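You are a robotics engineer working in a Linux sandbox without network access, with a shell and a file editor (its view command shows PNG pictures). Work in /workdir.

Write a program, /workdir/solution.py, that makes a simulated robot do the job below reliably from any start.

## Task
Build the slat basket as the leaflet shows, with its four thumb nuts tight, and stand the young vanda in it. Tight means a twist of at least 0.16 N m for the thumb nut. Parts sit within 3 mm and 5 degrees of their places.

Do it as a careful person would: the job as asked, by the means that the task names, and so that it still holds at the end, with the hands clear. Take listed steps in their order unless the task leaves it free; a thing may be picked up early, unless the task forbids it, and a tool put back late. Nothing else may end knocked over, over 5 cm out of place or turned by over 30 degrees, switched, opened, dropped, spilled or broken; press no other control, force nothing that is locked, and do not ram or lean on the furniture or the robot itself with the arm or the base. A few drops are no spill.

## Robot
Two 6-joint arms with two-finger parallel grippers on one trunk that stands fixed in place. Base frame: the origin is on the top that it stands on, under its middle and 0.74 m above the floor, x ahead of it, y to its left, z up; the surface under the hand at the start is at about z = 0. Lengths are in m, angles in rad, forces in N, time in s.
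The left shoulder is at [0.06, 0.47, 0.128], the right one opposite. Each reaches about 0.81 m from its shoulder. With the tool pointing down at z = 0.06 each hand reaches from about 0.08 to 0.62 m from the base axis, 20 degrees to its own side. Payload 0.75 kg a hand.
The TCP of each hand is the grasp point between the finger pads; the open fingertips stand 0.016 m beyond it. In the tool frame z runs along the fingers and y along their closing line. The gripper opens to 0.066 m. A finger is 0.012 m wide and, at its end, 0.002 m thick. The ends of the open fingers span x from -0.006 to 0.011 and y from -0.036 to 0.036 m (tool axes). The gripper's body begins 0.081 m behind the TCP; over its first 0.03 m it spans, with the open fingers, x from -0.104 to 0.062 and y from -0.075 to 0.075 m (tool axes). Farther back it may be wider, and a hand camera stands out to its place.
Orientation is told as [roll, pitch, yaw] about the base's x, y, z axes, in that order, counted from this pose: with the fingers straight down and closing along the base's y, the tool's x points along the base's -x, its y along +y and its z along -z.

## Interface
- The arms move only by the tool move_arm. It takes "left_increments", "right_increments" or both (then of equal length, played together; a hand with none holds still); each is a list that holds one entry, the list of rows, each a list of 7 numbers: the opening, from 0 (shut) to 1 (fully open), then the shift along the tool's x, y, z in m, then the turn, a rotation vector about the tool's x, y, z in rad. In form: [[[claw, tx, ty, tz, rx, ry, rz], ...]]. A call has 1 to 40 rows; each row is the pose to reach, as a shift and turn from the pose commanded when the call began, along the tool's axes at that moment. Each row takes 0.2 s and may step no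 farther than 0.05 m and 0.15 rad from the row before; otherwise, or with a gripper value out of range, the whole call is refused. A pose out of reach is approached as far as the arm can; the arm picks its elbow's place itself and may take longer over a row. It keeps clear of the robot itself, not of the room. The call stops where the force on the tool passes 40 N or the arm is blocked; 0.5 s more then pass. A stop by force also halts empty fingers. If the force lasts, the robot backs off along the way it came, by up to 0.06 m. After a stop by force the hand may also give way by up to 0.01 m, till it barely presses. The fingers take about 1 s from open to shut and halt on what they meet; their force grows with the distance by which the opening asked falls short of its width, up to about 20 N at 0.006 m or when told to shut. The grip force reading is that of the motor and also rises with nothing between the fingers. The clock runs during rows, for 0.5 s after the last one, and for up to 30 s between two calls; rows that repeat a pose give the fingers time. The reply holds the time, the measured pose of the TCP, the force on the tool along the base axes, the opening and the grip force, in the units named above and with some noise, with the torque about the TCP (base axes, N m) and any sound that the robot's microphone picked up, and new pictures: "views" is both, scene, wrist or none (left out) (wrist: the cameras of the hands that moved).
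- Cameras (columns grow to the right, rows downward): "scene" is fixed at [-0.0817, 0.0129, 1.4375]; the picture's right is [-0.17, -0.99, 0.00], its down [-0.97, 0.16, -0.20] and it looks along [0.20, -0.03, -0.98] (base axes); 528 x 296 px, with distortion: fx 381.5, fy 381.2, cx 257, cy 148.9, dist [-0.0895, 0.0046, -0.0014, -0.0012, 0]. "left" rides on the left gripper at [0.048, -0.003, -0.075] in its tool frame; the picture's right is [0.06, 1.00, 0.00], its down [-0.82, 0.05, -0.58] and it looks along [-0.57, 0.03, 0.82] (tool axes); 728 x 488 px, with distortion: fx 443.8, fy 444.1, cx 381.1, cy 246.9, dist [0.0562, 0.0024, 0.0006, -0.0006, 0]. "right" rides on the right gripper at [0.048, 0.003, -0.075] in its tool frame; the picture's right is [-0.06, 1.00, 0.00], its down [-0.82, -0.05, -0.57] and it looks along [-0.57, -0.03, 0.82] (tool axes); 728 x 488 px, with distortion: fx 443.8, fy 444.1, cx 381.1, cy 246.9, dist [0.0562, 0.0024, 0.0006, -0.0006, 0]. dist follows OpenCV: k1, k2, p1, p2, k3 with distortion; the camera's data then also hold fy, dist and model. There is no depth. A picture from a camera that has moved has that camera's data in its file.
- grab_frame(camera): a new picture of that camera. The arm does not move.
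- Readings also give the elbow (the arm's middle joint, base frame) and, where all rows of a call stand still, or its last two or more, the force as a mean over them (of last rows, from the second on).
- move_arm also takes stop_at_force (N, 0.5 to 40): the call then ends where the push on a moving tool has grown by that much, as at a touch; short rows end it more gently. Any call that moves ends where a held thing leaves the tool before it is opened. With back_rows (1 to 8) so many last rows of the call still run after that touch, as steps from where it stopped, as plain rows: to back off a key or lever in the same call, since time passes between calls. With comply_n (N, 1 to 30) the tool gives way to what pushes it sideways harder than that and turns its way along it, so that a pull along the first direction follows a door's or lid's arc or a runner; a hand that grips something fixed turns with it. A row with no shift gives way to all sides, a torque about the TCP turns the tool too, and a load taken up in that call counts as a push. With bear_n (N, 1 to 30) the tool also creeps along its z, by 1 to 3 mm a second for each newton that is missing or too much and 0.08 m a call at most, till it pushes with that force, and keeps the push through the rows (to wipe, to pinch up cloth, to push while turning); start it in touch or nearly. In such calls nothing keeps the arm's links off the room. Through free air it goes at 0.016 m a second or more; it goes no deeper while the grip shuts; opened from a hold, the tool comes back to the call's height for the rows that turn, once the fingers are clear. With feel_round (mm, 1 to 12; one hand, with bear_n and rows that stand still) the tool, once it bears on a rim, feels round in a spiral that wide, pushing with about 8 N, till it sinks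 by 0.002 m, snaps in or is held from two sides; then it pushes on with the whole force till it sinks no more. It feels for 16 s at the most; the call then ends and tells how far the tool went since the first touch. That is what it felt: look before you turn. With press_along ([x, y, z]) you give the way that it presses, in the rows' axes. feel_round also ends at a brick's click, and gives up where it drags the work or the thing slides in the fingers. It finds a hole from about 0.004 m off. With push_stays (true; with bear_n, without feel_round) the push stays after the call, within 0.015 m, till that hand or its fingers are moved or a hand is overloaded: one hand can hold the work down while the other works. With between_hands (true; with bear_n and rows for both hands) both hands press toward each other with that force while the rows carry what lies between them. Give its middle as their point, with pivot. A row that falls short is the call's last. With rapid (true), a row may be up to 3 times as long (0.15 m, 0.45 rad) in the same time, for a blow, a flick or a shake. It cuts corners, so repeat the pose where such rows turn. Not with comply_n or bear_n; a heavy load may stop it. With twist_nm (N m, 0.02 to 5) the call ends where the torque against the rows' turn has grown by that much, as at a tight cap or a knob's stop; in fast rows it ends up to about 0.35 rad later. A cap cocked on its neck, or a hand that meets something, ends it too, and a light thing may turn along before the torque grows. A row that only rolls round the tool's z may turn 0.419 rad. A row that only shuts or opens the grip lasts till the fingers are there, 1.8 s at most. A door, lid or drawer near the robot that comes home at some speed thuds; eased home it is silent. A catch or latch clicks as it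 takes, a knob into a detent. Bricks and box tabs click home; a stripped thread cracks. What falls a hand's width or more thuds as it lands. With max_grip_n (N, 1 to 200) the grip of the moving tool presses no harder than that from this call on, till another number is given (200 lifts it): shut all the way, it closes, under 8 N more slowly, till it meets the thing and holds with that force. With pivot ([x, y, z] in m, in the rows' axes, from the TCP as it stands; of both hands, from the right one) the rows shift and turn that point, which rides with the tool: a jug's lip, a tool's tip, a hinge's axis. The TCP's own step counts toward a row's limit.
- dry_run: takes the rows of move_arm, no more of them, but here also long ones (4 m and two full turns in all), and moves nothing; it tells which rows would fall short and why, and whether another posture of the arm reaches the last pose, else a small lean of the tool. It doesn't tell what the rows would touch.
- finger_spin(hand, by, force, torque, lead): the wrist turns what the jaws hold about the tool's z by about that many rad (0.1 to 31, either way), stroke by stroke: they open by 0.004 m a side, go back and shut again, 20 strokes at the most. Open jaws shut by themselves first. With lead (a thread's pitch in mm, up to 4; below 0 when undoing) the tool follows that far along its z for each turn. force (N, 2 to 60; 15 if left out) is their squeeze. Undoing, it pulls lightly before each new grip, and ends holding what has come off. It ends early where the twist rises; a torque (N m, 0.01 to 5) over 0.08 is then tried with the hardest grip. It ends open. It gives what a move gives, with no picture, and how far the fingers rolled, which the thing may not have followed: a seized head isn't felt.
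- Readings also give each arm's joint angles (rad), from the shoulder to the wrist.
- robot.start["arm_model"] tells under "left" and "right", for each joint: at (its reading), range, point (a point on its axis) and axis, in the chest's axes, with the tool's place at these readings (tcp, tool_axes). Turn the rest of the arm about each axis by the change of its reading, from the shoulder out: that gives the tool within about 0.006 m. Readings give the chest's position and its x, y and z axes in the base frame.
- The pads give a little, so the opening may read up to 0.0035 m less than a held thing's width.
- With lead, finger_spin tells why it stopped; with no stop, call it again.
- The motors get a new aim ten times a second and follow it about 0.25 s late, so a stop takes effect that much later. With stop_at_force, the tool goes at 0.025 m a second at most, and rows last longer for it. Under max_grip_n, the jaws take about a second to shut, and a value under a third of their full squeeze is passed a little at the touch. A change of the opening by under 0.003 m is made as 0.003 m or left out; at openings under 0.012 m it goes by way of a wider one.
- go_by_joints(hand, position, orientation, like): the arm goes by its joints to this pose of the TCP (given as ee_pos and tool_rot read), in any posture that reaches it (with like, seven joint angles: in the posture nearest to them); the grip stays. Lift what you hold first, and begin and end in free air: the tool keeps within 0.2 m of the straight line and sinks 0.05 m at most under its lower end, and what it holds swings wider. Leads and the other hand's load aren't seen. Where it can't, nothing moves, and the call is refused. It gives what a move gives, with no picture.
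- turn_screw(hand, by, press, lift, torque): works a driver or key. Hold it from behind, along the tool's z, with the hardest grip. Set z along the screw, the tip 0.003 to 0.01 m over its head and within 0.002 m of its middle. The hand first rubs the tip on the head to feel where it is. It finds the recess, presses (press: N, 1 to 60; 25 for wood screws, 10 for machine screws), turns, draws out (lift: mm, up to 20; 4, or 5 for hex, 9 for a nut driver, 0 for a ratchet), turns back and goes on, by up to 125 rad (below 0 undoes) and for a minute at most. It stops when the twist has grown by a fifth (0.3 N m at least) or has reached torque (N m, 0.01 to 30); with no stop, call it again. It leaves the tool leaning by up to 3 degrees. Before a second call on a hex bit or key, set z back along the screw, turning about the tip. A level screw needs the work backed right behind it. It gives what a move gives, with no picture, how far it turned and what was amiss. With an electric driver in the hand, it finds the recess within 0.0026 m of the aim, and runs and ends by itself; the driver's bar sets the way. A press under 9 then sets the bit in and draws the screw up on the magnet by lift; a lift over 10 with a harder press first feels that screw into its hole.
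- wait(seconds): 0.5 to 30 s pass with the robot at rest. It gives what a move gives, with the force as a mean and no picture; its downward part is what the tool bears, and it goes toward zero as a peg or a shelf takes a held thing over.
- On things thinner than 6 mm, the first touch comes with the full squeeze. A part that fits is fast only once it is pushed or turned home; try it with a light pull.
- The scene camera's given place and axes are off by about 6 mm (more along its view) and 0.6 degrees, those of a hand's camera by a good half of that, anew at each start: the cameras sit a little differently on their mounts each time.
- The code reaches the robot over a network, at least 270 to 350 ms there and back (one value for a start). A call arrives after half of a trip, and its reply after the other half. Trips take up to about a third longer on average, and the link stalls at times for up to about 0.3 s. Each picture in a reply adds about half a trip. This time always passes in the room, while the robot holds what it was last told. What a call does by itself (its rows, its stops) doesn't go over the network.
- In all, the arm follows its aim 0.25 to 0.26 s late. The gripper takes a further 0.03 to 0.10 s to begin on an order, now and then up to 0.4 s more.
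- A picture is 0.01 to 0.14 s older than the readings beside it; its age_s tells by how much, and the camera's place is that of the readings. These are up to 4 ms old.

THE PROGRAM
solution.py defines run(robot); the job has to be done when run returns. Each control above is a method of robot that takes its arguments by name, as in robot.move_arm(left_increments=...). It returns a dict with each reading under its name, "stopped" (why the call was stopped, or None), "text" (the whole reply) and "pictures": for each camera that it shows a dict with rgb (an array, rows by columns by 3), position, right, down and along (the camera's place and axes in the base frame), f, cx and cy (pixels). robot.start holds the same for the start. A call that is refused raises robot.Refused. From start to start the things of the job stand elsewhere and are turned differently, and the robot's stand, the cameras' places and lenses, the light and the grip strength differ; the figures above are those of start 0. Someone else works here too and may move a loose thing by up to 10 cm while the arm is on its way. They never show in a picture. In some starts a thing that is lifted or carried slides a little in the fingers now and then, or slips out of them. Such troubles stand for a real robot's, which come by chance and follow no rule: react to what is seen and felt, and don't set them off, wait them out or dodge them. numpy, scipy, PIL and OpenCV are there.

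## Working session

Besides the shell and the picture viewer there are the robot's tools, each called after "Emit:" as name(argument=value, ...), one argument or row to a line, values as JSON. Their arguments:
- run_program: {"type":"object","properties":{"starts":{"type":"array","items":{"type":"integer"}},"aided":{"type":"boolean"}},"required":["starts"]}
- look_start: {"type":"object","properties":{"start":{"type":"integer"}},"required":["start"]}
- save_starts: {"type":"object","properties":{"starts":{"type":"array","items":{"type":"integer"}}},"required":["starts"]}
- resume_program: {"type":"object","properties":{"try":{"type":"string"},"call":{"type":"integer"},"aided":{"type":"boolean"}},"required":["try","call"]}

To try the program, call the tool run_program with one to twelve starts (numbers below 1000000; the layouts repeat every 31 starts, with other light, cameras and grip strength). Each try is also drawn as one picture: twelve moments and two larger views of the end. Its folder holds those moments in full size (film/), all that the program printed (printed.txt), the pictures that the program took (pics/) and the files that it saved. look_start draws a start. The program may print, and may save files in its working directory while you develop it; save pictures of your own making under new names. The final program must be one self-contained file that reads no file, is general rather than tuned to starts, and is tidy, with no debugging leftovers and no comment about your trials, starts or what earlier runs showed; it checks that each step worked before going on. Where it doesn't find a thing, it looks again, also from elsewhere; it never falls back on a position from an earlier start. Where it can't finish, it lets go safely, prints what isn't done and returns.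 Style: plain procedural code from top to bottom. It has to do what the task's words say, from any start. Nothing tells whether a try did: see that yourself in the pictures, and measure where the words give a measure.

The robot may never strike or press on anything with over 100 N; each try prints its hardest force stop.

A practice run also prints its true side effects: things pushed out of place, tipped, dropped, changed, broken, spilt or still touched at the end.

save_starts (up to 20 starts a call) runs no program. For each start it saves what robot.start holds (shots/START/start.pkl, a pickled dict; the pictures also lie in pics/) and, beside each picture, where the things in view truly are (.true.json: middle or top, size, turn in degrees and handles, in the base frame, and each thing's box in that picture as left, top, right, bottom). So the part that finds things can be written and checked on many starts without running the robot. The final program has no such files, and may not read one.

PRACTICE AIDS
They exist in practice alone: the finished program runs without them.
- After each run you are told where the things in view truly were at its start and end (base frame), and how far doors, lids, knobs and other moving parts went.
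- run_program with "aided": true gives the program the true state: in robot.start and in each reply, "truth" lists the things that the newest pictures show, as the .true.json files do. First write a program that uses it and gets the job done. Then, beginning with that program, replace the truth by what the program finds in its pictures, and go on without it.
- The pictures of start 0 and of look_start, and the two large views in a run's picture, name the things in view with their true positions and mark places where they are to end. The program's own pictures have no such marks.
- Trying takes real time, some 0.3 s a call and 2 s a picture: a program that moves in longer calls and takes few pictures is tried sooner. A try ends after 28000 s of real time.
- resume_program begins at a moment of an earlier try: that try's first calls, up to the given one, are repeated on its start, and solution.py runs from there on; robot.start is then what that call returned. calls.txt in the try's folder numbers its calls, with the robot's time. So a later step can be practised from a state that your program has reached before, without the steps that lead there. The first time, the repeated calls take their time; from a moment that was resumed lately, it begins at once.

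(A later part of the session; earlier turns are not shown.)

```bash
cd /workdir; ls; ls dev; cat solution.py; wc -l dev/m_*.py; cat dev/lab.py
```

```text
dev
pics
runs
shots
solution.py
start0
tmp
__pycache__
build.py
built.py
dbg.py
ds.py
edge.py
ex.py
exp.py
geo.py
kin.py
lab.py
ls.py
m_edge.py
m_est.py
m_find.py
m_job.py
m_kin.py
m_look.py
m_move.py
m_nut.py
m_part.py
m_plan.py
m_rods.py
m_shape.py
rec.py
replay.py
sheet.py
tu.py
import sys,traceback; sys.path.insert(0,'/workdir/dev')
import dbg,lab
def run(robot):
    try: lab.run(robot)
    except Exception:
        dbg.log(traceback.format_exc()); print('EXC',traceback.format_exc()[-200:])
  167 dev/m_edge.py
  169 dev/m_est.py
  270 dev/m_find.py
   75 dev/m_job.py
  117 dev/m_kin.py
  209 dev/m_look.py
  144 dev/m_move.py
  223 dev/m_nut.py
  269 dev/m_part.py
  143 dev/m_plan.py
  149 dev/m_rods.py
   57 dev/m_shape.py
 1992 total
from m_job import *
import dbg
def truth(job):
    T=job.robot.last.get('truth') or []
    T=T if isinstance(T,list) else T.get('things',[])
    return [(t['name'][:6],np.array(t['centre'])*1000,t['yaw'],t['tilt']) for t in T if ('nut' in t['name'] or 'strap' in t['name']) and t['centre'][2]>.09]
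def nut_in_hand(job,arm):
    mount=camera_mount(arm.side,job.mean[ARM_SLOT[arm.side]])
    fit=search_fit(arm.view,NUT,inverse(mount)@shift(z=.021)@DOWN,body_spread(.003,.003,.003,.004,.004,.004),14,.86)
    return None if not fit else ((mount@fit.T)[:3,3],fit.support,fit)
def centre(job,arm,want):
    for _ in range(5):
        take_picture(job,arm); p,sup,fit=nut_in_hand(job,arm); picture('c',overlay(arm.view,fit))
        log('centre',p*1000,sup,(inverse(pose_of(job,job.base))@tool_pose(job,arm))[:3,3]*1000)
        e=p-want
        if norm(e[:2])<.0006 and abs(e[2])<.001: return
        T=forward(arm.side,arm.q)@shift(*want)
        J=np.array([(inverse(T)@forward(arm.side,arm.q+d)@shift(*want))[:3,3] for d in np.eye(6)*1e-4]).T*1e4
        js=[1,3,4] if abs(e[2])>.001 else [3,4]
        ch=np.zeros(6); ch[js]=np.linalg.lstsq(J[:len(js),js],e[:len(js)],rcond=None)[0]
        q=arm.q; nudge(job,arm,ch); log('   ch',ch*1000,(arm.q-q)*1000)
def run(robot):
    job=dbg.resume(robot,'020_start0',389); take_readings(job,job.robot.start)
    arm=job.arms['left']; middle=arm.q[5]-STROKE; h=job.arms['right']
    for k in range(4):
        arm.opening=NUT_OPEN; roll(job,arm,middle-.5)
        centre(job,arm,np.array([.002,0,.019]))
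        set_opening(job,arm,0.)
        for j in range(13):
            c=arm.command+[0,0,0,0,0,.07*(j>0)]
            play_rows(job,arm,[c],views='wrist' if j%2==0 else 'none')
            r=job.robot.last; n=nut_in_hand(job,arm) if j%2==0 else None
            log(k,j,'M',arm.moment[2]*100,'lag',(arm.command-arm.q)[5]*1000,'w',arm.width*1000,r['left_gripper_force'],n and n[0]*1000,'holderF',h.force,truth(job) if j%2==0 else '')
            if arm.width<.018 or (n and abs(n[0][0]-.002)>.004): break
```

```bash
cd /workdir; cat dev/m_job.py; cat dev/m_nut.py
```

```text
from m_nut import *

# ---------------------------------------------------------------- the job

LAYERS = ('dark', 'pale', 'pale', 'dark', 'pale', 'pale', 'strap')


def layer_seats(layer):
    """The two seats of a layer in the base's frame; the layers cross each other."""
    return [turn(2, np.pi / 2 * (layer % 2 == 0 and LAYERS[layer] != 'strap')) @ shift(0, y, min(SLAT_TALL * (layer + 1), STACK_TOP)) for y in (-PITCH, PITCH)]


STEPS = ([(kind, seat) for layer, kind in enumerate(LAYERS) for seat in layer_seats(layer)] + [('nut', seat) for seat in NUT_SEATS]
         + [('vanda', shift(z=FLOOR_TOP))])
SETTERS = {'pale': set_bar, 'dark': set_bar, 'strap': set_bar, 'nut': set_nut, 'vanda': set_vanda}


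def begin(robot):
    job = Record(robot=robot, arms={side: new_arm(side) for side in SIDES}, things=[], placed=[], grey={}, last_place={},
                 surveyed=False, base_known=True, stuck=False, vanda_tries=0, dice=np.random.default_rng(1))
    job.names = 0  #D
    job.mean, job.cover = new_belief()
    take_readings(job, robot.start)
    for arm in job.arms.values():
        arm.command = arm.q + arm.sag
        follow(job, arm, [arm.q + [0, -.17, 0, 0, .17, 0], park_joints(arm.side) + [0, -.03, 0, 0, .03, 0]], free=False, look=True)
        fix_command(job, arm, park_joints(arm.side))
        arm.parked = True
    job.open_view = {side: arm.view for side, arm in job.arms.items()}
    return job


def set_part(job, kind, seat):
    if kind == 'vanda':
        for thing in [thing for thing in job.things if thing.kind == kind]:
            T = gauge_vanda(job, pose_of(job, thing))
            drop_thing(job, thing) if T is None else put_thing(job, thing, T)
    for _ in range(7):
        if not all([put_aside(job, arm) for arm in job.arms.values()]):
            break
        if not job.base_known and not any(check_basket(job, arm) for arm in sorted(job.arms.values(), key=lambda arm: arm.parked)):
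            break
        plan = fetch(job, kind, seat)
        if plan and SETTERS[kind](job, plan):
            job.placed.append((kind, seat))
            return True
        if plan is None or job.stuck:
            break
    return False


def build(job):
    while len(job.placed) < len(STEPS):
        checkpoint(job, f'p{len(job.placed)}')  #D
        if len(job.placed) >= STOP[0]:  #D
            return  #D
        if len(job.placed) == 12:
            slide_basket(job)
        if not set_part(job, *STEPS[len(job.placed)]):
            print('Not done: part', len(job.placed) + 1)
            return
    checkpoint(job, f'p{len(job.placed)}')  #D


STOP = [99]  #D


def run(robot):
    job = begin(robot)
    if meet_base(job):
        survey(job)
        build(job)
    for arm in job.arms.values():
        put_aside(job, arm)
        park(job, arm)
from m_rods import *

# ---------------------------------------------------------------- bringing the basket within reach of upright hands

STACK_TOP = 7 * SLAT_TALL - .0005
NUT_SEATS = [shift(x, y, STACK_TOP + STRAP_TALL) for x, y in CORNERS[::-1]]


def handy_shift(job):
    """The short slide of the basket that best lets an upright hand reach each rod."""
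    x, y = (a.ravel() for a in np.mgrid[-.04:.041:.005, -.04:.041:.005])
    slides = shift(x, y)[np.hypot(x, y) < .042]
    bases = slides @ pose_of(job, job.base)
    tools = bases[:, None, None] @ shift(z=.026) @ np.array([both_ways(seat) for seat in NUT_SEATS]) @ grips_for('nut')[0]
    room = np.max([joint_room(joints_for(job, side, tools)).max(2) for side in SIDES], 0).min(1)
    others, own = room_balls(job, [job.base]), BALLS['base'][::2]
    gap = np.array([(norm(carry(T, own[:, :3])[:, None] - others[:, :3]) - others[:, 3]).min() for T in bases])
    length = norm(slides[:, :2, 3])
    return slides[np.argmax(np.where((gap > .016) | (length < .001), np.minimum(room, .22) - 2 * length - .03 * (length > .001), -9))]


def slide_basket(job):
    """Draws the basket along by one of its top slats, if a rod is out of reach."""
    slide, (grips, extra), plans = handy_shift(job), grips_for('pale'), []
    log('slide', slide[:2, 3] * 1000)  #D
    if norm(slide[:2, 3]) < .001:
        return True
    for arm in job.arms.values():
        for way in np.vstack([both_ways(seat) for _, seat in job.placed[-2:]]):
            poses = pose_of(job, job.base) @ way @ grips
            cost = strain(job, arm, poses, (0, HOVER), .029) + strain(job, arm, slide @ poses, (0, HOVER), .029, [job.base]) + extra
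            plans.append((cost.min(), arm, way @ grips[np.argmin(cost)]))
    cost, arm, grip = min(plans, key=lambda plan: plan[0])
    if not np.isfinite(cost) or not check_basket(job, arm):
        return False
    if not travel(job, arm, joints_for(job, arm.side, shift(z=HOVER) @ pose_of(job, job.base) @ grip), opening=.029):
        return False
    if lower_to(job, arm, pose_of(job, job.base) @ grip):
        set_opening(job, arm, 0.)
        before = tool_pose(job, arm)
        if arm.width > .012:
            straight(job, arm, slide @ before, .004, free=False)
            put_thing(job, job.base, shift(*(tool_pose(job, arm) - before)[:2, 3]) @ pose_of(job, job.base), .002)
    set_opening(job, arm, OPENING['pale'])
    straight(job, arm, shift(z=HOVER) @ tool_pose(job, arm), .02)
    return check_basket(job, arm)


# ---------------------------------------------------------------- holding the basket still with the other hand

PRESS_SPOTS = np.array([(x, y, STACK_TOP - SLAT_TALL) for x in (-PITCH, PITCH) for y in (-.025, 0, .025)]
                       + [(x, y, STACK_TOP + STRAP_TALL) for x in (-.041, .041) for y in (-PITCH, PITCH)])
SHUT_TIP = np.array([[x, y, FINGERTIP] for x in (-.0014, .0085) for y in (-.002, .002)])
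STIFFNESS = np.array([180, 180, 180, 40, 40, 10])


def plan_press(job, arm, turner, seat):
    """A pose in the base's frame with the shut fingertips on the basket, far from the nut and clear of the hand that turns it."""
    count, base = 8000, pose_of(job, job.base)
    spots = np.vstack([PRESS_SPOTS] + [place[:3, 3] + [0, 0, NUT_TALL] for kind, place in job.placed if kind == 'nut'])
    lever = norm(spots[:, :2] - seat[:2, 3])
    spot = job.dice.choice(np.flatnonzero(lever > .085), count)
    poses = hand_pose(0., 0., 0., *job.dice.uniform([-np.pi, -1, -.9], [np.pi, 1, .9], (count, 3)).T)
    tips = carry(poses, SHUT_TIP)
    poses[:, :3, 3] = spots[spot] - tips[np.arange(count), tips[..., 2].argmin(1)]
    swept = np.vstack([arm_balls(job, Record(side=turner.side, q=turner.q + [0, 0, 0, 0, 0, roll])) for roll in (-STROKE, 0, STROKE)])
    cost = strain(job, arm, base @ poses, (.006, .03), 0., more_balls=swept) + 2 * np.arccos(-poses[:, 2, 2]) - 10 * lever[spot]
    able = np.isfinite(cost)
    if not able.any():
        return None
    gap = clearance(job, arm.side, joints_for(job, arm.side, base @ poses[able]), hand_solids(0.), swept)
    cost[able] += 100 * np.maximum(.035 - gap, 0)
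    k = np.argmin(cost)  #D
    log('press plan', arm.side, cost[k], able.sum(), 'spot', spots[spot[k]] * 1000, 'axis', poses[k, :3, 2], 'gap', gap[np.argmin(cost[able])] * 1000)  #D
    return poses[np.argmin(cost)]


def press_basket(job, arm, spot, force):
    """Sets the shut fingertips on the basket and bears straight down."""
    T = pose_of(job, job.base) @ spot
    if not travel(job, arm, joints_for(job, arm.side, shift(z=.03) @ T), opening=.0001) or not lower_to(job, arm, shift(z=-.001) @ T):
        return False
    tip = shift(z=FINGERTIP)
    lever = np.array([(forward(arm.side, arm.q + d) @ tip - forward(arm.side, arm.q) @ tip)[2, 3] for d in np.eye(6) * 1e-4]) * 1e4
    before, f0, c0 = arm.q, arm.force, arm.command  #D
    nudge(job, arm, -force * lever / STIFFNESS, 4)
    log('pressed', 'lever', lever * 1000, 'cmd', (arm.command - c0) * 1000, 'got', (arm.q - before) * 1000, 'F', f0, arm.force, 'tip', (forward(arm.side, arm.q) @ tip - forward(arm.side, before) @ tip)[:3, 3] * 1000)  #D
    return True


# ---------------------------------------------------------------- screwing a nut on

NUT_OPEN, NUT_SHUT = .029, .013
TIGHT_TWIST = .25      # the least 0.16 N m, the friction of the last joint and a margin
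TWIST_PER_RAD = .35    # how fast the twist grows once the nut bears on the strap


def roll(job, arm, q6, views='none'):
    """Works the fingers, then turns the last joint alone to q6."""
    change = q6 - arm.command[5]
    commands = [arm.command + [0, 0, 0, 0, 0, change * share] for share in np.linspace(0, 1, int(abs(change) / .4) + 2)]
    return not play_rows(job, arm, commands, views=views)


def twist_felt(arm):
    """The twist on the last joint, from the motor's torque and from how far the joint lags."""
    return (arm.moment[2] + .9 * STIFFNESS[5] * (arm.command[5] - arm.q[5])) / 2


def centre_on_nut(job, arm):
    """Trims the wrist and the shoulder till the nut in the latest picture is well between the open fingers; false if it isn't seen."""
    for _ in range(6):
        mount, tool = camera_mount(arm.side, job.mean[ARM_SLOT[arm.side]]), tool_pose(job, arm)
        start = inverse(tool @ mount) @ shift(*carry(tool, NUT_IN_HAND[None])[0])
        fit = search_fit(arm.view, NUT, start, body_spread(.003, .003, .003, .004, .004, .004), 14, .8)
        if not fit or fit.support < .6:
            picture('nonut', arm.view.rgb)  #D
            log('NO NUT', fit and fit.support)  #D
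            return False
        miss = (mount @ fit.T)[:3, 3] - NUT_IN_HAND
        log('  centre', miss * 1000, fit.support, 'nut', (inverse(pose_of(job, job.base)) @ tool @ mount @ fit.T)[:3, 3] * 1000)  #D
        joints = [3, 4] * int(norm(miss[:2] * [1, .7]) > .0013) + [1] * int(not -.001 < miss[2] < .0016)
        if joints:
            J = np.array([carry(inverse(forward(arm.side, arm.q)) @ forward(arm.side, arm.q + d), NUT_IN_HAND[None])[0] - NUT_IN_HAND for d in np.eye(6) * 1e-4]) * 1e4
            change = np.zeros(6)
            change[joints] = .8 * np.linalg.lstsq(J[joints].T, miss, rcond=None)[0]
            nudge(job, arm, change)
        if norm(miss[:2] * [1, .7]) < .0025 and -.002 < miss[2] < .0035:
            return True
        take_picture(job, arm)
    return True


def run_down(job, arm, middle):
    """Spins the nut down in strokes, in ever shorter steps as the twist grows, till three steps in a row meet the full twist."""
    most, slow = 0., 0
    for _ in range(45):
        arm.opening, felt = NUT_OPEN, [0., 0.]
        if not roll(job, arm, middle - STROKE, 'wrist') or not centre_on_nut(job, arm):
            return False
        arm.opening = NUT_SHUT
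        while arm.command[5] < middle + STROKE - .03:
            step = STROKE if most < .11 else max(.07, (TIGHT_TWIST - .05 - most) / TWIST_PER_RAD)
            if not roll(job, arm, min(arm.command[5] + step, middle + STROKE)) or arm.width < NUT_SHUT + .005:
                log('OFF NUT', arm.width * 1000)  #D
                break
            felt.append(twist_felt(arm))
            most = max(most, felt[-1])
            if min(felt[-3:]) > TIGHT_TWIST - .04 and np.mean(felt[-3:]) > TIGHT_TWIST - .01 * min(slow, 3):
                log('tight', np.array(felt[2:]) * 100, arm.width * 1000)  #D
                return True
        log('stroke', np.array(felt[2:]) * 100, 'w', arm.width * 1000, 'F', other_arm(job, arm).force)  #D
        most, slow = max(felt), slow + (len(felt) > 14)
        if slow > 6:
            break
    return False


def tighten(job, arm, seat, force):
    """Turns the nut between the fingers tight while the other hand holds the basket; both hands then rise."""
    holder, middle, tight = other_arm(job, arm), arm.q[5], False
    for _ in range(4):
        spot = plan_press(job, holder, arm, seat)
        pressing = spot is not None and press_basket(job, holder, spot, force)
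        if pressing:
            picture('press', job.robot.grab_frame(camera='scene')['pictures']['scene']['rgb'])  #D
            tight = run_down(job, arm, middle)
            arm.opening = NUT_OPEN
            roll(job, arm, middle)
        if tool_pose(job, holder)[2, 3] < ABOVE_ALL:
            relax(job, holder)
            straight(job, holder, shift(z=.04) @ tool_pose(job, holder), .008, free=False)
        if pressing:
            break
    set_opening(job, arm, NUT_OPEN)
    straight(job, arm, shift(z=.03) @ tool_pose(job, arm))
    base_may_have_moved(job, .003)
    return tight


def set_nut(job, plan):
    """Screws the held nut on, and goes back to it as long as it is on its rod and not tight."""
    arm, seat = plan.arm, plan.seat
    if not engage(job, arm, seat, .007):
        return False
    relax(job, arm)
    job.last_place['nut'], arm.load = tool_pose(job, arm)[:2, 3], None
    for force in (10., 12., 14.):
        tight = tighten(job, arm, seat, force)
        T = find_on_rods(job, arm, 'nut', seat)
        log('NUT', tight, T is not None and (T - seat)[:3, 3] * 1000)  #D
        if tight and (T is None or on_seat('nut', T, seat)):
            return True
        if T is None:
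            return False
        grip = pose_of(job, job.base) @ shift(z=max(T[2, 3] - seat[2, 3], .002)) @ seat @ plan.grip
        if not travel(job, arm, joints_for(job, arm.side, shift(z=.024) @ grip), opening=NUT_OPEN + .004) or not lower_to(job, arm, grip):
            break
    job.stuck = True
    return False


# ---------------------------------------------------------------- standing the vanda in the basket

def set_vanda(job, plan):
    """Lowers the held vanda between the hoops onto the floor; if it doesn't stand in its place, it is entered to be taken again."""
    arm = plan.arm
    T = pose_of(job, job.base) @ plan.seat @ inverse(arm.load.pose)
    if not travel(job, arm, joints_for(job, arm.side, shift(z=.07) @ T)) or not straight(job, arm, shift(z=.04) @ T) or not still_held(job, arm):
        return False
    lower_to(job, arm, shift(z=-.001) @ T)
    let_go(job, arm)
    vanda = add_thing(job, 'vanda', pose_of(job, job.base) @ plan.seat, stray=True)
    T = gauge_vanda(job, pose_of(job, vanda))
    if T is not None:
        put_thing(job, vanda, T)
        miss = inverse(pose_of(job, job.base) @ plan.seat) @ T
        log('VANDA', miss[:2, 3] * 1000, np.degrees(wrap(yaw_of(miss), np.pi)))  #D
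        job.vanda_tries += 1
        if norm(miss[:2, 3]) > .0014 + .0003 * job.vanda_tries or abs(wrap(yaw_of(miss), np.pi)) > .04 + .005 * job.vanda_tries:
            return False
    drop_thing(job, vanda)
    return T is not None
```

```bash
cd /workdir; cat dev/m_rods.py; cat dev/m_part.py
```

```text
from m_part import *

# ---------------------------------------------------------------- threading a part onto the rods

def holes_of(kind):
    return HOLES[:1] * 0 if kind == 'nut' else HOLES


def shoulder_lever(job, arm):
    return norm((tool_pose(job, arm) @ arm.load.pose)[:2, 3] - SHOULDER[arm.side][:2])


def seat_joints(job, arm, seat, z):
    return joints_for(job, arm.side, shift(z=z - seat[2, 3]) @ pose_of(job, job.base) @ seat @ inverse(arm.load.pose))


def aim_errors(job, arm, seat, q):
    """How the holes miss the rods and how the part is tilted, once the shoulder alone has lowered it to their tips."""
    for _ in range(2):
        T = true_pose(job, arm.side, q) @ arm.load.pose
        q = q + [0, (T[2, 3] - ROD_TOP) / shoulder_lever(job, arm), 0, 0, 0, 0]
    T, holes = true_pose(job, arm.side, q) @ arm.load.pose, holes_of(arm.load.kind)
    return (carry(T, holes) - carry(pose_of(job, job.base) @ seat, holes))[:, :2].ravel(), T[:2, 2]


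def aim(job, arm, seat, tolerance):
    """Trims the joints till the holes are over the rods, with the wrist alone where that tilts the part little."""
    for _ in range(9):
        miss, tilt = aim_errors(job, arm, seat, arm.q)
        log('  aim', miss * 1000, np.degrees(tilt))  #D
        if norm(miss.reshape(-1, 2)).max() < tolerance and norm(tilt) < .03:
            return True
        slopes = [np.concatenate(aim_errors(job, arm, seat, arm.q + d)) - np.r_[miss, tilt] for d in np.eye(6) * 1e-4]
        scale = np.r_[np.full(len(miss), .0002), .012, .012]
        J, error = np.transpose(slopes) * 1e4 / scale[:, None], np.r_[miss, tilt] / scale
        for joints in ([3, 4, 5], [0, 2, 3, 4, 5]):
            change, A = np.zeros(6), J[:, joints]
            change[joints] = -np.linalg.solve(A.T @ A + np.eye(len(joints)) / .04 ** 2, A.T @ error)
            if norm(error + J @ change) < 2:
                break
        change[np.abs(change) < .0008] = 0
        lift = (tool_pose(job, arm) - true_pose(job, arm.side, arm.q + change))[2, 3]
        change[1] = -lift / shoulder_lever(job, arm) * (lift > .002)
        before = arm.q  #D
        if not nudge(job, arm, change):
            return False
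        log('    change', change * 1000, 'got', (arm.q - before) * 1000)  #D
    return False


def load_height(job, arm):
    """The height of the held part's underside at its higher hole."""
    return carry(tool_pose(job, arm) @ arm.load.pose, holes_of(arm.load.kind))[:, 2].max()


def basket_in_place(job, arm):
    """Measures the basket past the held part, in the hand's latest picture; false if it isn't there."""
    held = inverse(camera_mount(arm.side, job.mean[ARM_SLOT[arm.side]])) @ arm.load.pose
    support = locate_basket(job, arm.view, [(SHAPES[arm.load.kind][1] + [0, 0, 0, .003, .003, .003], held)], .005)
    return support is None or support > .45


def hover_over(job, arm, seat):
    """Brings the held part level over the rods and measures it and the basket there."""
    for _ in range(3):
        q = seat_joints(job, arm, seat, ROD_TOP)
        q[1] -= .014 / norm(forward(arm.side, q)[:2, 3] - SHOULDER[arm.side][:2])
        if joint_room(q) < 0 or not travel(job, arm, q, True) or not check_load(job, arm):
            return False
        if norm((tool_pose(job, arm) @ arm.load.pose)[:2, 2]) < .1:
            return basket_in_place(job, arm)
    return False


def sink_to(job, arm, z):
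    """Lowers the held part by the shoulder alone, making up once or twice for what friction holds back."""
    for _ in range(3):
        gap = (tool_pose(job, arm) @ arm.load.pose)[2, 3] - z
        if gap > .002:
            before = arm.q[1]  #D
            nudge(job, arm, np.array([0, min(gap, .06 if _ == 0 else .004) / shoulder_lever(job, arm), 0, 0, 0, 0]), int(gap / .004) + 1)
            log('  sink', gap * 1000, 'got', (arm.q[1] - before) * shoulder_lever(job, arm) * 1000, 'lead', (arm.command - arm.q) * 1000, arm.force)  #D
    take_picture(job, arm)


def engage(job, arm, seat, depth):
    """Lowers the held part that far over the rods' tips, and tries again if it stands on them or has missed them."""
    for _ in range(4):
        job.base_known = False
        if not hover_over(job, arm, seat):
            return False
        aim(job, arm, seat, .0006)
        sink_to(job, arm, ROD_TOP - depth)
        base_may_have_moved(job, .0007)
        held = check_load(job, arm) and basket_in_place(job, arm)
        held and log('engage', (load_height(job, arm) - ROD_TOP) * 1000, aim_errors(job, arm, seat, arm.q)[0] * 1000, arm.force)  #D
        if held and load_height(job, arm) < ROD_TOP - .003 and np.abs(aim_errors(job, arm, seat, arm.q)[0]).max() < .0045:
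            return True
        straight(job, arm, shift(z=.025) @ tool_pose(job, arm))
        if not arm.load:
            break
    return False


def thread_on(job, arm, seat, drop):
    """Lowers the held slat or strap down the rods to its seat and lets go."""
    if not engage(job, arm, seat, .009):
        return False
    for _ in range(2):
        z = (tool_pose(job, arm) @ arm.load.pose)[2, 3]
        if z > seat[2, 3] + drop + .002:
            follow(job, arm, [seat_joints(job, arm, seat, z) for z in np.linspace(z, seat[2, 3] + drop, 6)[1:]], .007, free=False)
    log('seated', (load_height(job, arm) - seat[2, 3] - drop) * 1000, (tool_pose(job, arm) @ arm.load.pose - pose_of(job, job.base) @ seat)[:2, 3] * 1000, arm.force)  #D
    let_go(job, arm, ROD_TOP + .025 - seat[2, 3] + .03 * (arm.load.kind == 'strap'))
    base_may_have_moved(job, .002)
    return True


def find_on_rods(job, arm, kind, seat):
    """The pose, in the base's frame, in which new pictures show the part on or over its seat; None if they don't."""
    poses, rise = [], ROD_TOP - seat[2, 3]
    spread = body_spread(.0005, .0005, .003, .003, .003, .003) if kind == 'nut' else body_spread(.001, .001, .002, .01, .02, .01)
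    while len(poses) < 3 and check_basket(job, arm, carry(seat, SHAPES[kind][0][::2 if kind == 'nut' else 8, :3]), poses):
        poses.append(tool_pose(job, arm))
        T = inverse(camera_of(job, arm.view)) @ pose_of(job, job.base)
        lifts = [(0, 0)] + [(a, b) for a in np.linspace(0, rise, 4) for b in np.linspace(0, rise, 4) if len(poses) > 1 and abs(a - b) < .06 * (kind != 'nut') + .001]
        starts = [T @ seat @ shift(z=(a + b) / 2) @ turn(1, np.arctan2(a - b, 2 * PITCH)) for a, b in lifts]
        fits = [fit_edges(arm.view, SHAPES[kind], start, spread, [(basket_shape(job)[1], T)], reach=10) for start in starts]
        fit = max(filter(None, fits), key=lambda fit: fit.support + .1 * (fit is fits[0]), default=None)
        log('verify', *(fit and (fit.count, fit.support, pose_twist(inverse(T @ seat) @ fit.T) * 1000) or ()), 'base', job.mean[job.base.slot] * 1000)  #D
        fit and picture('verify', overlay(arm.view, fit))  #D
        if fit and fit.support > .7 and (kind != 'strap' or looks_like(job, arm.view, fit.T, kind)) and (len(poses) > 1 or on_seat(kind, inverse(T) @ fit.T, seat)):
            return inverse(T) @ fit.T
    return None


def on_seat(kind, T, seat):
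    return T is not None and (carry(T, holes_of(kind))[:, 2] - seat[2, 3]).max() < .0028


def set_bar(job, plan):
    """Threads the held slat or strap on; one that is left hanging on the rods is entered as a stray."""
    kind = plan.arm.load.kind
    if not thread_on(job, plan.arm, plan.seat, plan.drop):
        return False
    T = find_on_rods(job, plan.arm, kind, plan.seat)
    if T is not None and not on_seat(kind, T, plan.seat):
        add_thing(job, kind, pose_of(job, job.base) @ T, stray=True)
    return on_seat(kind, T, plan.seat)
from m_look import *

# ---------------------------------------------------------------- grips and what they cost

GRIP_WIDTH = {'pale': .016, 'dark': .016, 'strap': .016, 'nut': .0225, 'vanda': .013}
OPENING = {'pale': .029, 'dark': .029, 'strap': .029, 'nut': .0355, 'vanda': .04}
HOLES = np.array([[-PITCH, 0, 0], [PITCH, 0, 0]])
HOVER = .045
NUT_IN_HAND = np.array([.0015, 0, .019])
STROKE = .88           # how far the hand can roll to either side of a strap without meeting the hoop


def tip_height(lean):
    """The height of the TCP at which the leaning fingers just reach the table."""
    return FINGERTIP * np.cos(lean) + np.maximum(.0085 * np.sin(lean), -.002 * np.sin(lean))


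def grips_for(kind, seating=True):
    """TCP poses in the part's frame, the camera looking along it, and what each costs; not all of them will do for seating it."""
    leans = np.array([0, -.1, .1, -.2, .2, -.3, .3, -.42, .45, -.55, .6])
    if kind == 'vanda':
        z, lean = (a.ravel() for a in np.meshgrid([.13, .115], 1.6 * leans))
        return hand_pose(0., 0., z, 0., lean), 3 * np.abs(lean) + 20 * (.13 - z)
    if kind == 'nut':
        lean = leans[:1 if seating else None]
        return hand_pose(NUT_IN_HAND[0], 0., .0025 + tip_height(lean), 0., lean), 3 * np.abs(lean)
    offset, lean = (a.ravel() for a in np.meshgrid([.024, .034, .01, -.01, -.03, .046, -.048], leans - .05))
    grips = hand_pose(-offset, 0., .003 * (kind != 'strap') + tip_height(lean), 0., lean)
    cost = 3 * np.abs(lean + .05) + np.tile([0, .6, 1, 1.2, 2, 2, 3], len(leans))
    if not seating:
        swayed = [shift(z=.002) @ grips[::2] @ shift(z=FINGERTIP) @ turn(0, sway) @ shift(z=-FINGERTIP) for sway in (-.16, .16) if kind != 'strap']
        return np.vstack([grips, *swayed]), np.concatenate([cost] + [cost[::2] + 2] * len(swayed))
    holes = carry(inverse(grips @ MOUNT['left']), HOLES + [0, 0, FACES[kind][1]])
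    shown = (np.abs(holes[..., 1]) < .5 * holes[..., 2]) & [True, kind != 'strap']
    keep = shown.any(1) & (np.abs(offset) < .04)
    return grips[keep], (cost + ~shown @ [.8, .4])[keep]


def turns_of(kind):
    """The turns about the vertical that leave the part looking the same."""
    return turn(2, np.linspace(0, 2 * np.pi, 16 if kind == 'nut' else 2, endpoint=False))


def hover_height(kind):
    return .09 if kind == 'vanda' else HOVER


def strain(job, arm, poses, lifts, opening, skip=(), gap=.002, more_balls=np.zeros((0, 4))):
    """What it costs to have the tool at each pose and at these heights over it; inf where it can't."""
    q = joints_for(job, arm.side, shift(z=np.array(lifts))[:, None] @ poses)
    room = joint_room(q).min(0)
    cost, able = np.full(len(poses), np.inf), room > .06
    if able.any():
        balls = np.vstack([room_balls(job, skip), more_balls])
        gaps = clearance(job, arm.side, q[:, able].reshape(-1, 6), hand_solids(opening), balls, -.01).reshape(len(lifts), -1).min(0)
        cost[able] = np.where(gaps > gap, 4 * np.maximum(.35 - room[able], 0) + 100 * np.maximum(.008 - gaps, 0), np.inf)
    return cost + sum(3 * (np.abs(q - barred).max(-1).min(0) < .25) for barred in arm.barred)


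def taking_costs(job, arm, T, kind, grips, skip=()):
    """Costs of the grips on a part at T, for each of its turns."""
    poses, lifts = (T @ turns_of(kind))[:, None] @ grips, np.linspace(0, hover_height(kind), 3)
    return strain(job, arm, poses.reshape(-1, 4, 4), lifts, OPENING[kind], skip).reshape(poses.shape[:2])


def seating_costs(job, arm, seat, kind, grips):
    """Costs of the grips for bringing a part to its seat, for either way round, and how far short of the seat it is let go."""
    ways, opening = pose_of(job, job.base) @ both_ways(seat), GRIP_WIDTH[kind] + .008
    if kind == 'nut':
        costs = [strain(job, arm, way @ turn(2, [-STROKE, 0, STROKE]) @ grips, (0, .026), opening, [job.base]).max() for way in ways]
        return (costs + (np.sign(seat[0, 3]) == [1, -1]))[:, None], np.zeros((2, 1))
    top = (.1 if kind == 'vanda' else ROD_TOP + .02) - seat[2, 3]
    drops = np.array([0, .004, .008, .012] if seat[2, 3] < .05 and kind != 'vanda' else [0])
    costs = np.array([[strain(job, arm, way @ grips, np.linspace(drop, top, 5), opening, gap=.003 * (kind != 'strap')) + 100 * drop for way in ways] for drop in drops])
    return costs.min(0), drops[costs.argmin(0)]


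def plan_part(job, kind, seat):
    """The cheapest way to bring a part of this kind to its seat with one arm."""
    grips, extra = grips_for(kind)
    plans = []
    for arm in job.arms.values():
        seating, drops = seating_costs(job, arm, seat, kind, grips)
        nearer = norm(SHOULDER[arm.side] - job.room[:3, 3]) < norm(SHOULDER[other_arm(job, arm).side] - job.room[:3, 3])
        for thing in [thing for thing in job.things if thing.kind == kind and np.isfinite(seating).any()]:
            cost = taking_costs(job, arm, pose_of(job, thing), kind, grips, [thing])[:, None] + seating + extra
            end, way, k = np.unravel_index(np.argmin(cost), cost.shape)
            handy = norm(SHOULDER[other_arm(job, arm).side] - pose_of(job, thing)[:3, 3]) < .56
            plans.append(Record(cost=cost[end, way, k] + .5 * nearer + .5 * handy + thing.tries, arm=arm, thing=thing, end=turns_of(kind)[end],
                                grip=grips[k], seat=both_ways(seat)[way], drop=drops[way, k]))
    return min([plan for plan in plans if np.isfinite(plan.cost)], key=lambda plan: plan.cost, default=None)


def plan_handover(job, kind, seat):
    """A part, the arm that can take it and a free place for it from where the other arm can bring it to its seat."""
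    (grips, extra), (loose, more), turns = grips_for(kind), grips_for(kind, False), turns_of(kind)
    for second in sorted(job.arms.values(), key=lambda arm: norm(SHOULDER[arm.side] - job.room[:3, 3])):
        first, seating = other_arm(job, second), seating_costs(job, second, seat, kind, grips)[0].min(0) + extra
        things = [thing for thing in job.things if thing.kind == kind]
        taking = np.array([taking_costs(job, first, pose_of(job, thing), kind, loose, [thing]) + more + thing.tries for thing in things])
        plans = []
        for spot in free_spots(job, kind) if np.isfinite(seating).any() and np.isfinite(taking).any() else []:
            onward = (taking_costs(job, second, spot, kind, grips) + seating).min()
            cost = taking[:, :, None] + taking_costs(job, first, spot, kind, loose) + onward
            n, end, way, k = np.unravel_index(np.argmin(cost), cost.shape)
            if np.isfinite(cost.min()):
                plans.append(Record(cost=cost.min(), arm=first, thing=things[n], end=turns[end], grip=loose[k], spot=spot @ turns[way]))
            if len(plans) > 10:
                break
        if plans:
            return min(plans, key=lambda plan: plan.cost)
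    return None


def free_spots(job, kind, near=None):
    """Free places on the table, the roomiest first: near a given place, or else where both arms reach."""
    x, y, yaw = (a.ravel() for a in np.mgrid[-.18:.19:.02, -.18:.19:.02, 0:np.pi:np.pi / (1 if kind == 'nut' else 8)])
    middle = np.array([.24, 0]) if near is None else near
    poses, balls = flat_pose(x + middle[0], y + middle[1], yaw), room_balls(job)
    balls = balls[(balls[:, 2] < .03) & (norm(balls[:, :2] - middle) < .4)]
    ends = carry(poses, HOLES * (.01 if kind == 'nut' else 1.15))
    gap = gap_to_segment(ends[:, 0], ends[:, 1], balls) - (.03 if kind == 'vanda' else .01)
    on_table = norm(ends[:, :, None, :2] - table_cells(job)[:, :2]).min(2).max(1) < .03
    reach = np.array([norm(poses[:, :2, 3] - at[:2]) for at in SHOULDER.values()])
    score = np.minimum(gap, .03) - .3 * np.maximum((reach.max(0) if near is None else reach.min(0)) - .52, 0) - .05 * np.hypot(x, y) * (near is not None)
    order = np.argsort(job.dice.uniform(0, .004, len(x)) - score)
    return poses[order[((gap > .012) & on_table & (poses[:, 0, 3] > .06))[order]][:80]]


# ---------------------------------------------------------------- taking a part and putting it down

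def sighted(job, view, thing):
    """Whether the picture shows the thing where it was; its place is brought up to date."""
    if thing.kind == 'vanda':
        T, green = fit_vanda(job, [view], pose_of(job, thing))
        log('vanda check', green, (T - pose_of(job, thing))[:2, 3] * 1000, np.degrees(wrap(yaw_of(T) - yaw_of(pose_of(job, thing)))))  #D
        return green > .2 and norm((T - pose_of(job, thing))[:2, 3]) < .008
    return among(thing, note_things(job, view))


def take(job, arm, thing, end, grip):
    """Grips the part and lifts it; end turns the part's frame to the one that grip is given in."""
    free_hand(job, arm)
    thing.tries += 1
    was, hover = pose_of(job, thing), hover_height(thing.kind)
    if not travel(job, arm, joints_for(job, arm.side, shift(z=hover) @ was @ end @ grip), True, opening=FULL_OPEN):
        return False
    found = sighted(job, arm.view, thing)
    log('take', arm.side, thing.kind, thing.name, found, pose_twist(inverse(was) @ pose_of(job, thing))[[0, 1, 5]] * 1000)  #D
    if not found:
        drop_thing(job, thing)
        return False
    T, arm.opening = pose_of(job, thing) @ end @ grip, OPENING[thing.kind]
    if not np.isfinite(strain(job, arm, T[None], (0, hover / 2), arm.opening, [thing], 0.)[0]) or not lower_to(job, arm, shift(z=-.001 * (thing.kind == 'strap')) @ T):
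        straight(job, arm, shift(z=hover) @ T)
        return False
    if thing.kind == 'strap':
        relax(job, arm)
    set_opening(job, arm, 0.)
    arm.load = Record(kind=thing.kind, pose=inverse(tool_pose(job, arm)) @ pose_of(job, thing) @ end)
    arm.load.pose[1, 3] = 0
    log('gripped', arm.width * 1000)  #D
    drop_thing(job, thing)
    if abs(arm.width + .001 - GRIP_WIDTH[thing.kind]) > .003:
        let_go(job, arm)
        return False
    straight(job, arm, shift(z=HOVER) @ tool_pose(job, arm), look=True)
    return check_load(job, arm)


def lower_to(job, arm, T):
    """Comes down to T in three goes, so that the last starts close above it."""
    for lift in (.022, .008, 0):
        if not straight(job, arm, shift(z=lift) @ T, .012 if lift > .01 else .005, free=lift > 0):
            return False
    log('lowered', (tool_pose(job, arm) - T)[:3, 3] * 1000)  #D
    return True


def let_go(job, arm, lift=0.):
    kind = arm.load.kind
    job.last_place[kind] = tool_pose(job, arm)[:2, 3]
    set_opening(job, arm, OPENING[kind] if kind == 'vanda' else min(arm.width + .01, FULL_OPEN))
    arm.load = None
    straight(job, arm, shift(z=lift or hover_height(kind)) @ tool_pose(job, arm), .02)


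def still_held(job, arm):
    if arm.load and arm.width < GRIP_WIDTH[arm.load.kind] - .0045:
        log('LOST', arm.load.kind, arm.width * 1000, tool_pose(job, arm)[:3, 3] * 1000)  #D
        job.last_place[arm.load.kind], arm.load = tool_pose(job, arm)[:2, 3], None
    return bool(arm.load)


def check_load(job, arm):
    """Measures how the held part sits in the fingers, from the hand's latest picture; it may have pivoted between them."""
    if not still_held(job, arm) or arm.load.kind == 'vanda':
        return bool(arm.load)
    mount, load, fits = camera_mount(arm.side, job.mean[ARM_SLOT[arm.side]]), arm.load, []
    spread = body_spread(.002, .001, .002, .004, .004, .004) if load.kind == 'nut' else body_spread(.003, .001, .002, .02, .04, .015)
    for pivot in (0,) if load.kind == 'nut' else (0, .12, -.12, .25, -.25, .4, -.4, .55, -.55, .7, -.7):
        start = shift(.003, 0, .011) @ turn(1, pivot) @ shift(-.003, 0, -.011) @ load.pose
        fits += filter(None, [search_fit(arm.view, SHAPES[load.kind], inverse(mount) @ start, spread, 6 if pivot else 14, .86)])
        if fits and fits[-1].support > .8:
            break
    fit = max(fits, key=lambda fit: fit.support + .03 * (fit is fits[0]), default=None)
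    log('held', *(fit and (fit.count, fit.support, pose_twist(inverse(load.pose) @ mount @ fit.T) * 1000, len(fits)) or ()))  #D
    fit and picture('held', overlay(arm.view, fit))  #D
    if not fit or fit.support < .62:
        return False
    load.pose = mount @ fit.T
    return True


def put_down(job, arm, spot):
    if not travel(job, arm, joints_for(job, arm.side, shift(z=.04) @ spot @ inverse(arm.load.pose)), True):
        return False
    kind, known = arm.load.kind, check_load(job, arm)
    if not arm.load:
        return False
    lower_to(job, arm, spot @ inverse(arm.load.pose))
    let_go(job, arm)
    spot = gauge_vanda(job, spot) if kind == 'vanda' else spot
    if known and spot is not None:
        add_thing(job, kind, spot).seen = 2
    return True


def put_aside(job, arm):
    """Lays what the hand still holds on a free place nearby."""
    for _ in range(3):
        if still_held(job, arm):
            spots = free_spots(job, arm.load.kind, tool_pose(job, arm)[:2, 3])
            spots = (spots[:, None] @ turns_of(arm.load.kind)).reshape(-1, 4, 4)
            cost = strain(job, arm, spots @ inverse(arm.load.pose), (.003, HOVER), OPENING[arm.load.kind]) + np.linspace(0, 2, len(spots))
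            log('put aside', cost.min(), spots[np.argmin(cost), :2, 3] * 1000)  #D
            if np.isfinite(cost.min()):
                put_down(job, arm, spots[np.argmin(cost)])
    return not arm.load


def search(job, kind):
    """Looks for a missing part: round its last place first, then all over the table."""
    views = look_round(job, job.last_place[kind]) if kind in job.last_place else []
    if kind == 'vanda' and views:
        meet_vanda(job, views)
    return kind not in missing(job) or survey(job)


def fetch(job, kind, seat):
    """Gets a part of this kind into a hand that can bring it to its seat; gives the plan for that."""
    for _ in range(10):
        if not all([put_aside(job, arm) for arm in job.arms.values()]):
            return None
        if kind in missing(job):
            search(job, kind)
        plan = plan_part(job, kind, seat)
        if plan:
            log('PLAN', kind, len(job.placed), plan.arm.side, plan.thing.name, plan.cost, 'grip', plan.grip[:3, 3] * 1000, 'lean', plan.grip[0, 2], 'drop', plan.drop * 1000)  #D
            if take(job, plan.arm, plan.thing, plan.end, plan.grip):
                return plan
        else:
            plan = plan_handover(job, kind, seat)
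            log('handover', plan and (plan.arm.side, plan.thing.name, plan.cost, plan.spot[:2, 3] * 1000))  #D
            if plan is None:
                return None
            if take(job, plan.arm, plan.thing, plan.end, plan.grip):
                put_down(job, plan.arm, plan.spot)
    return None
```

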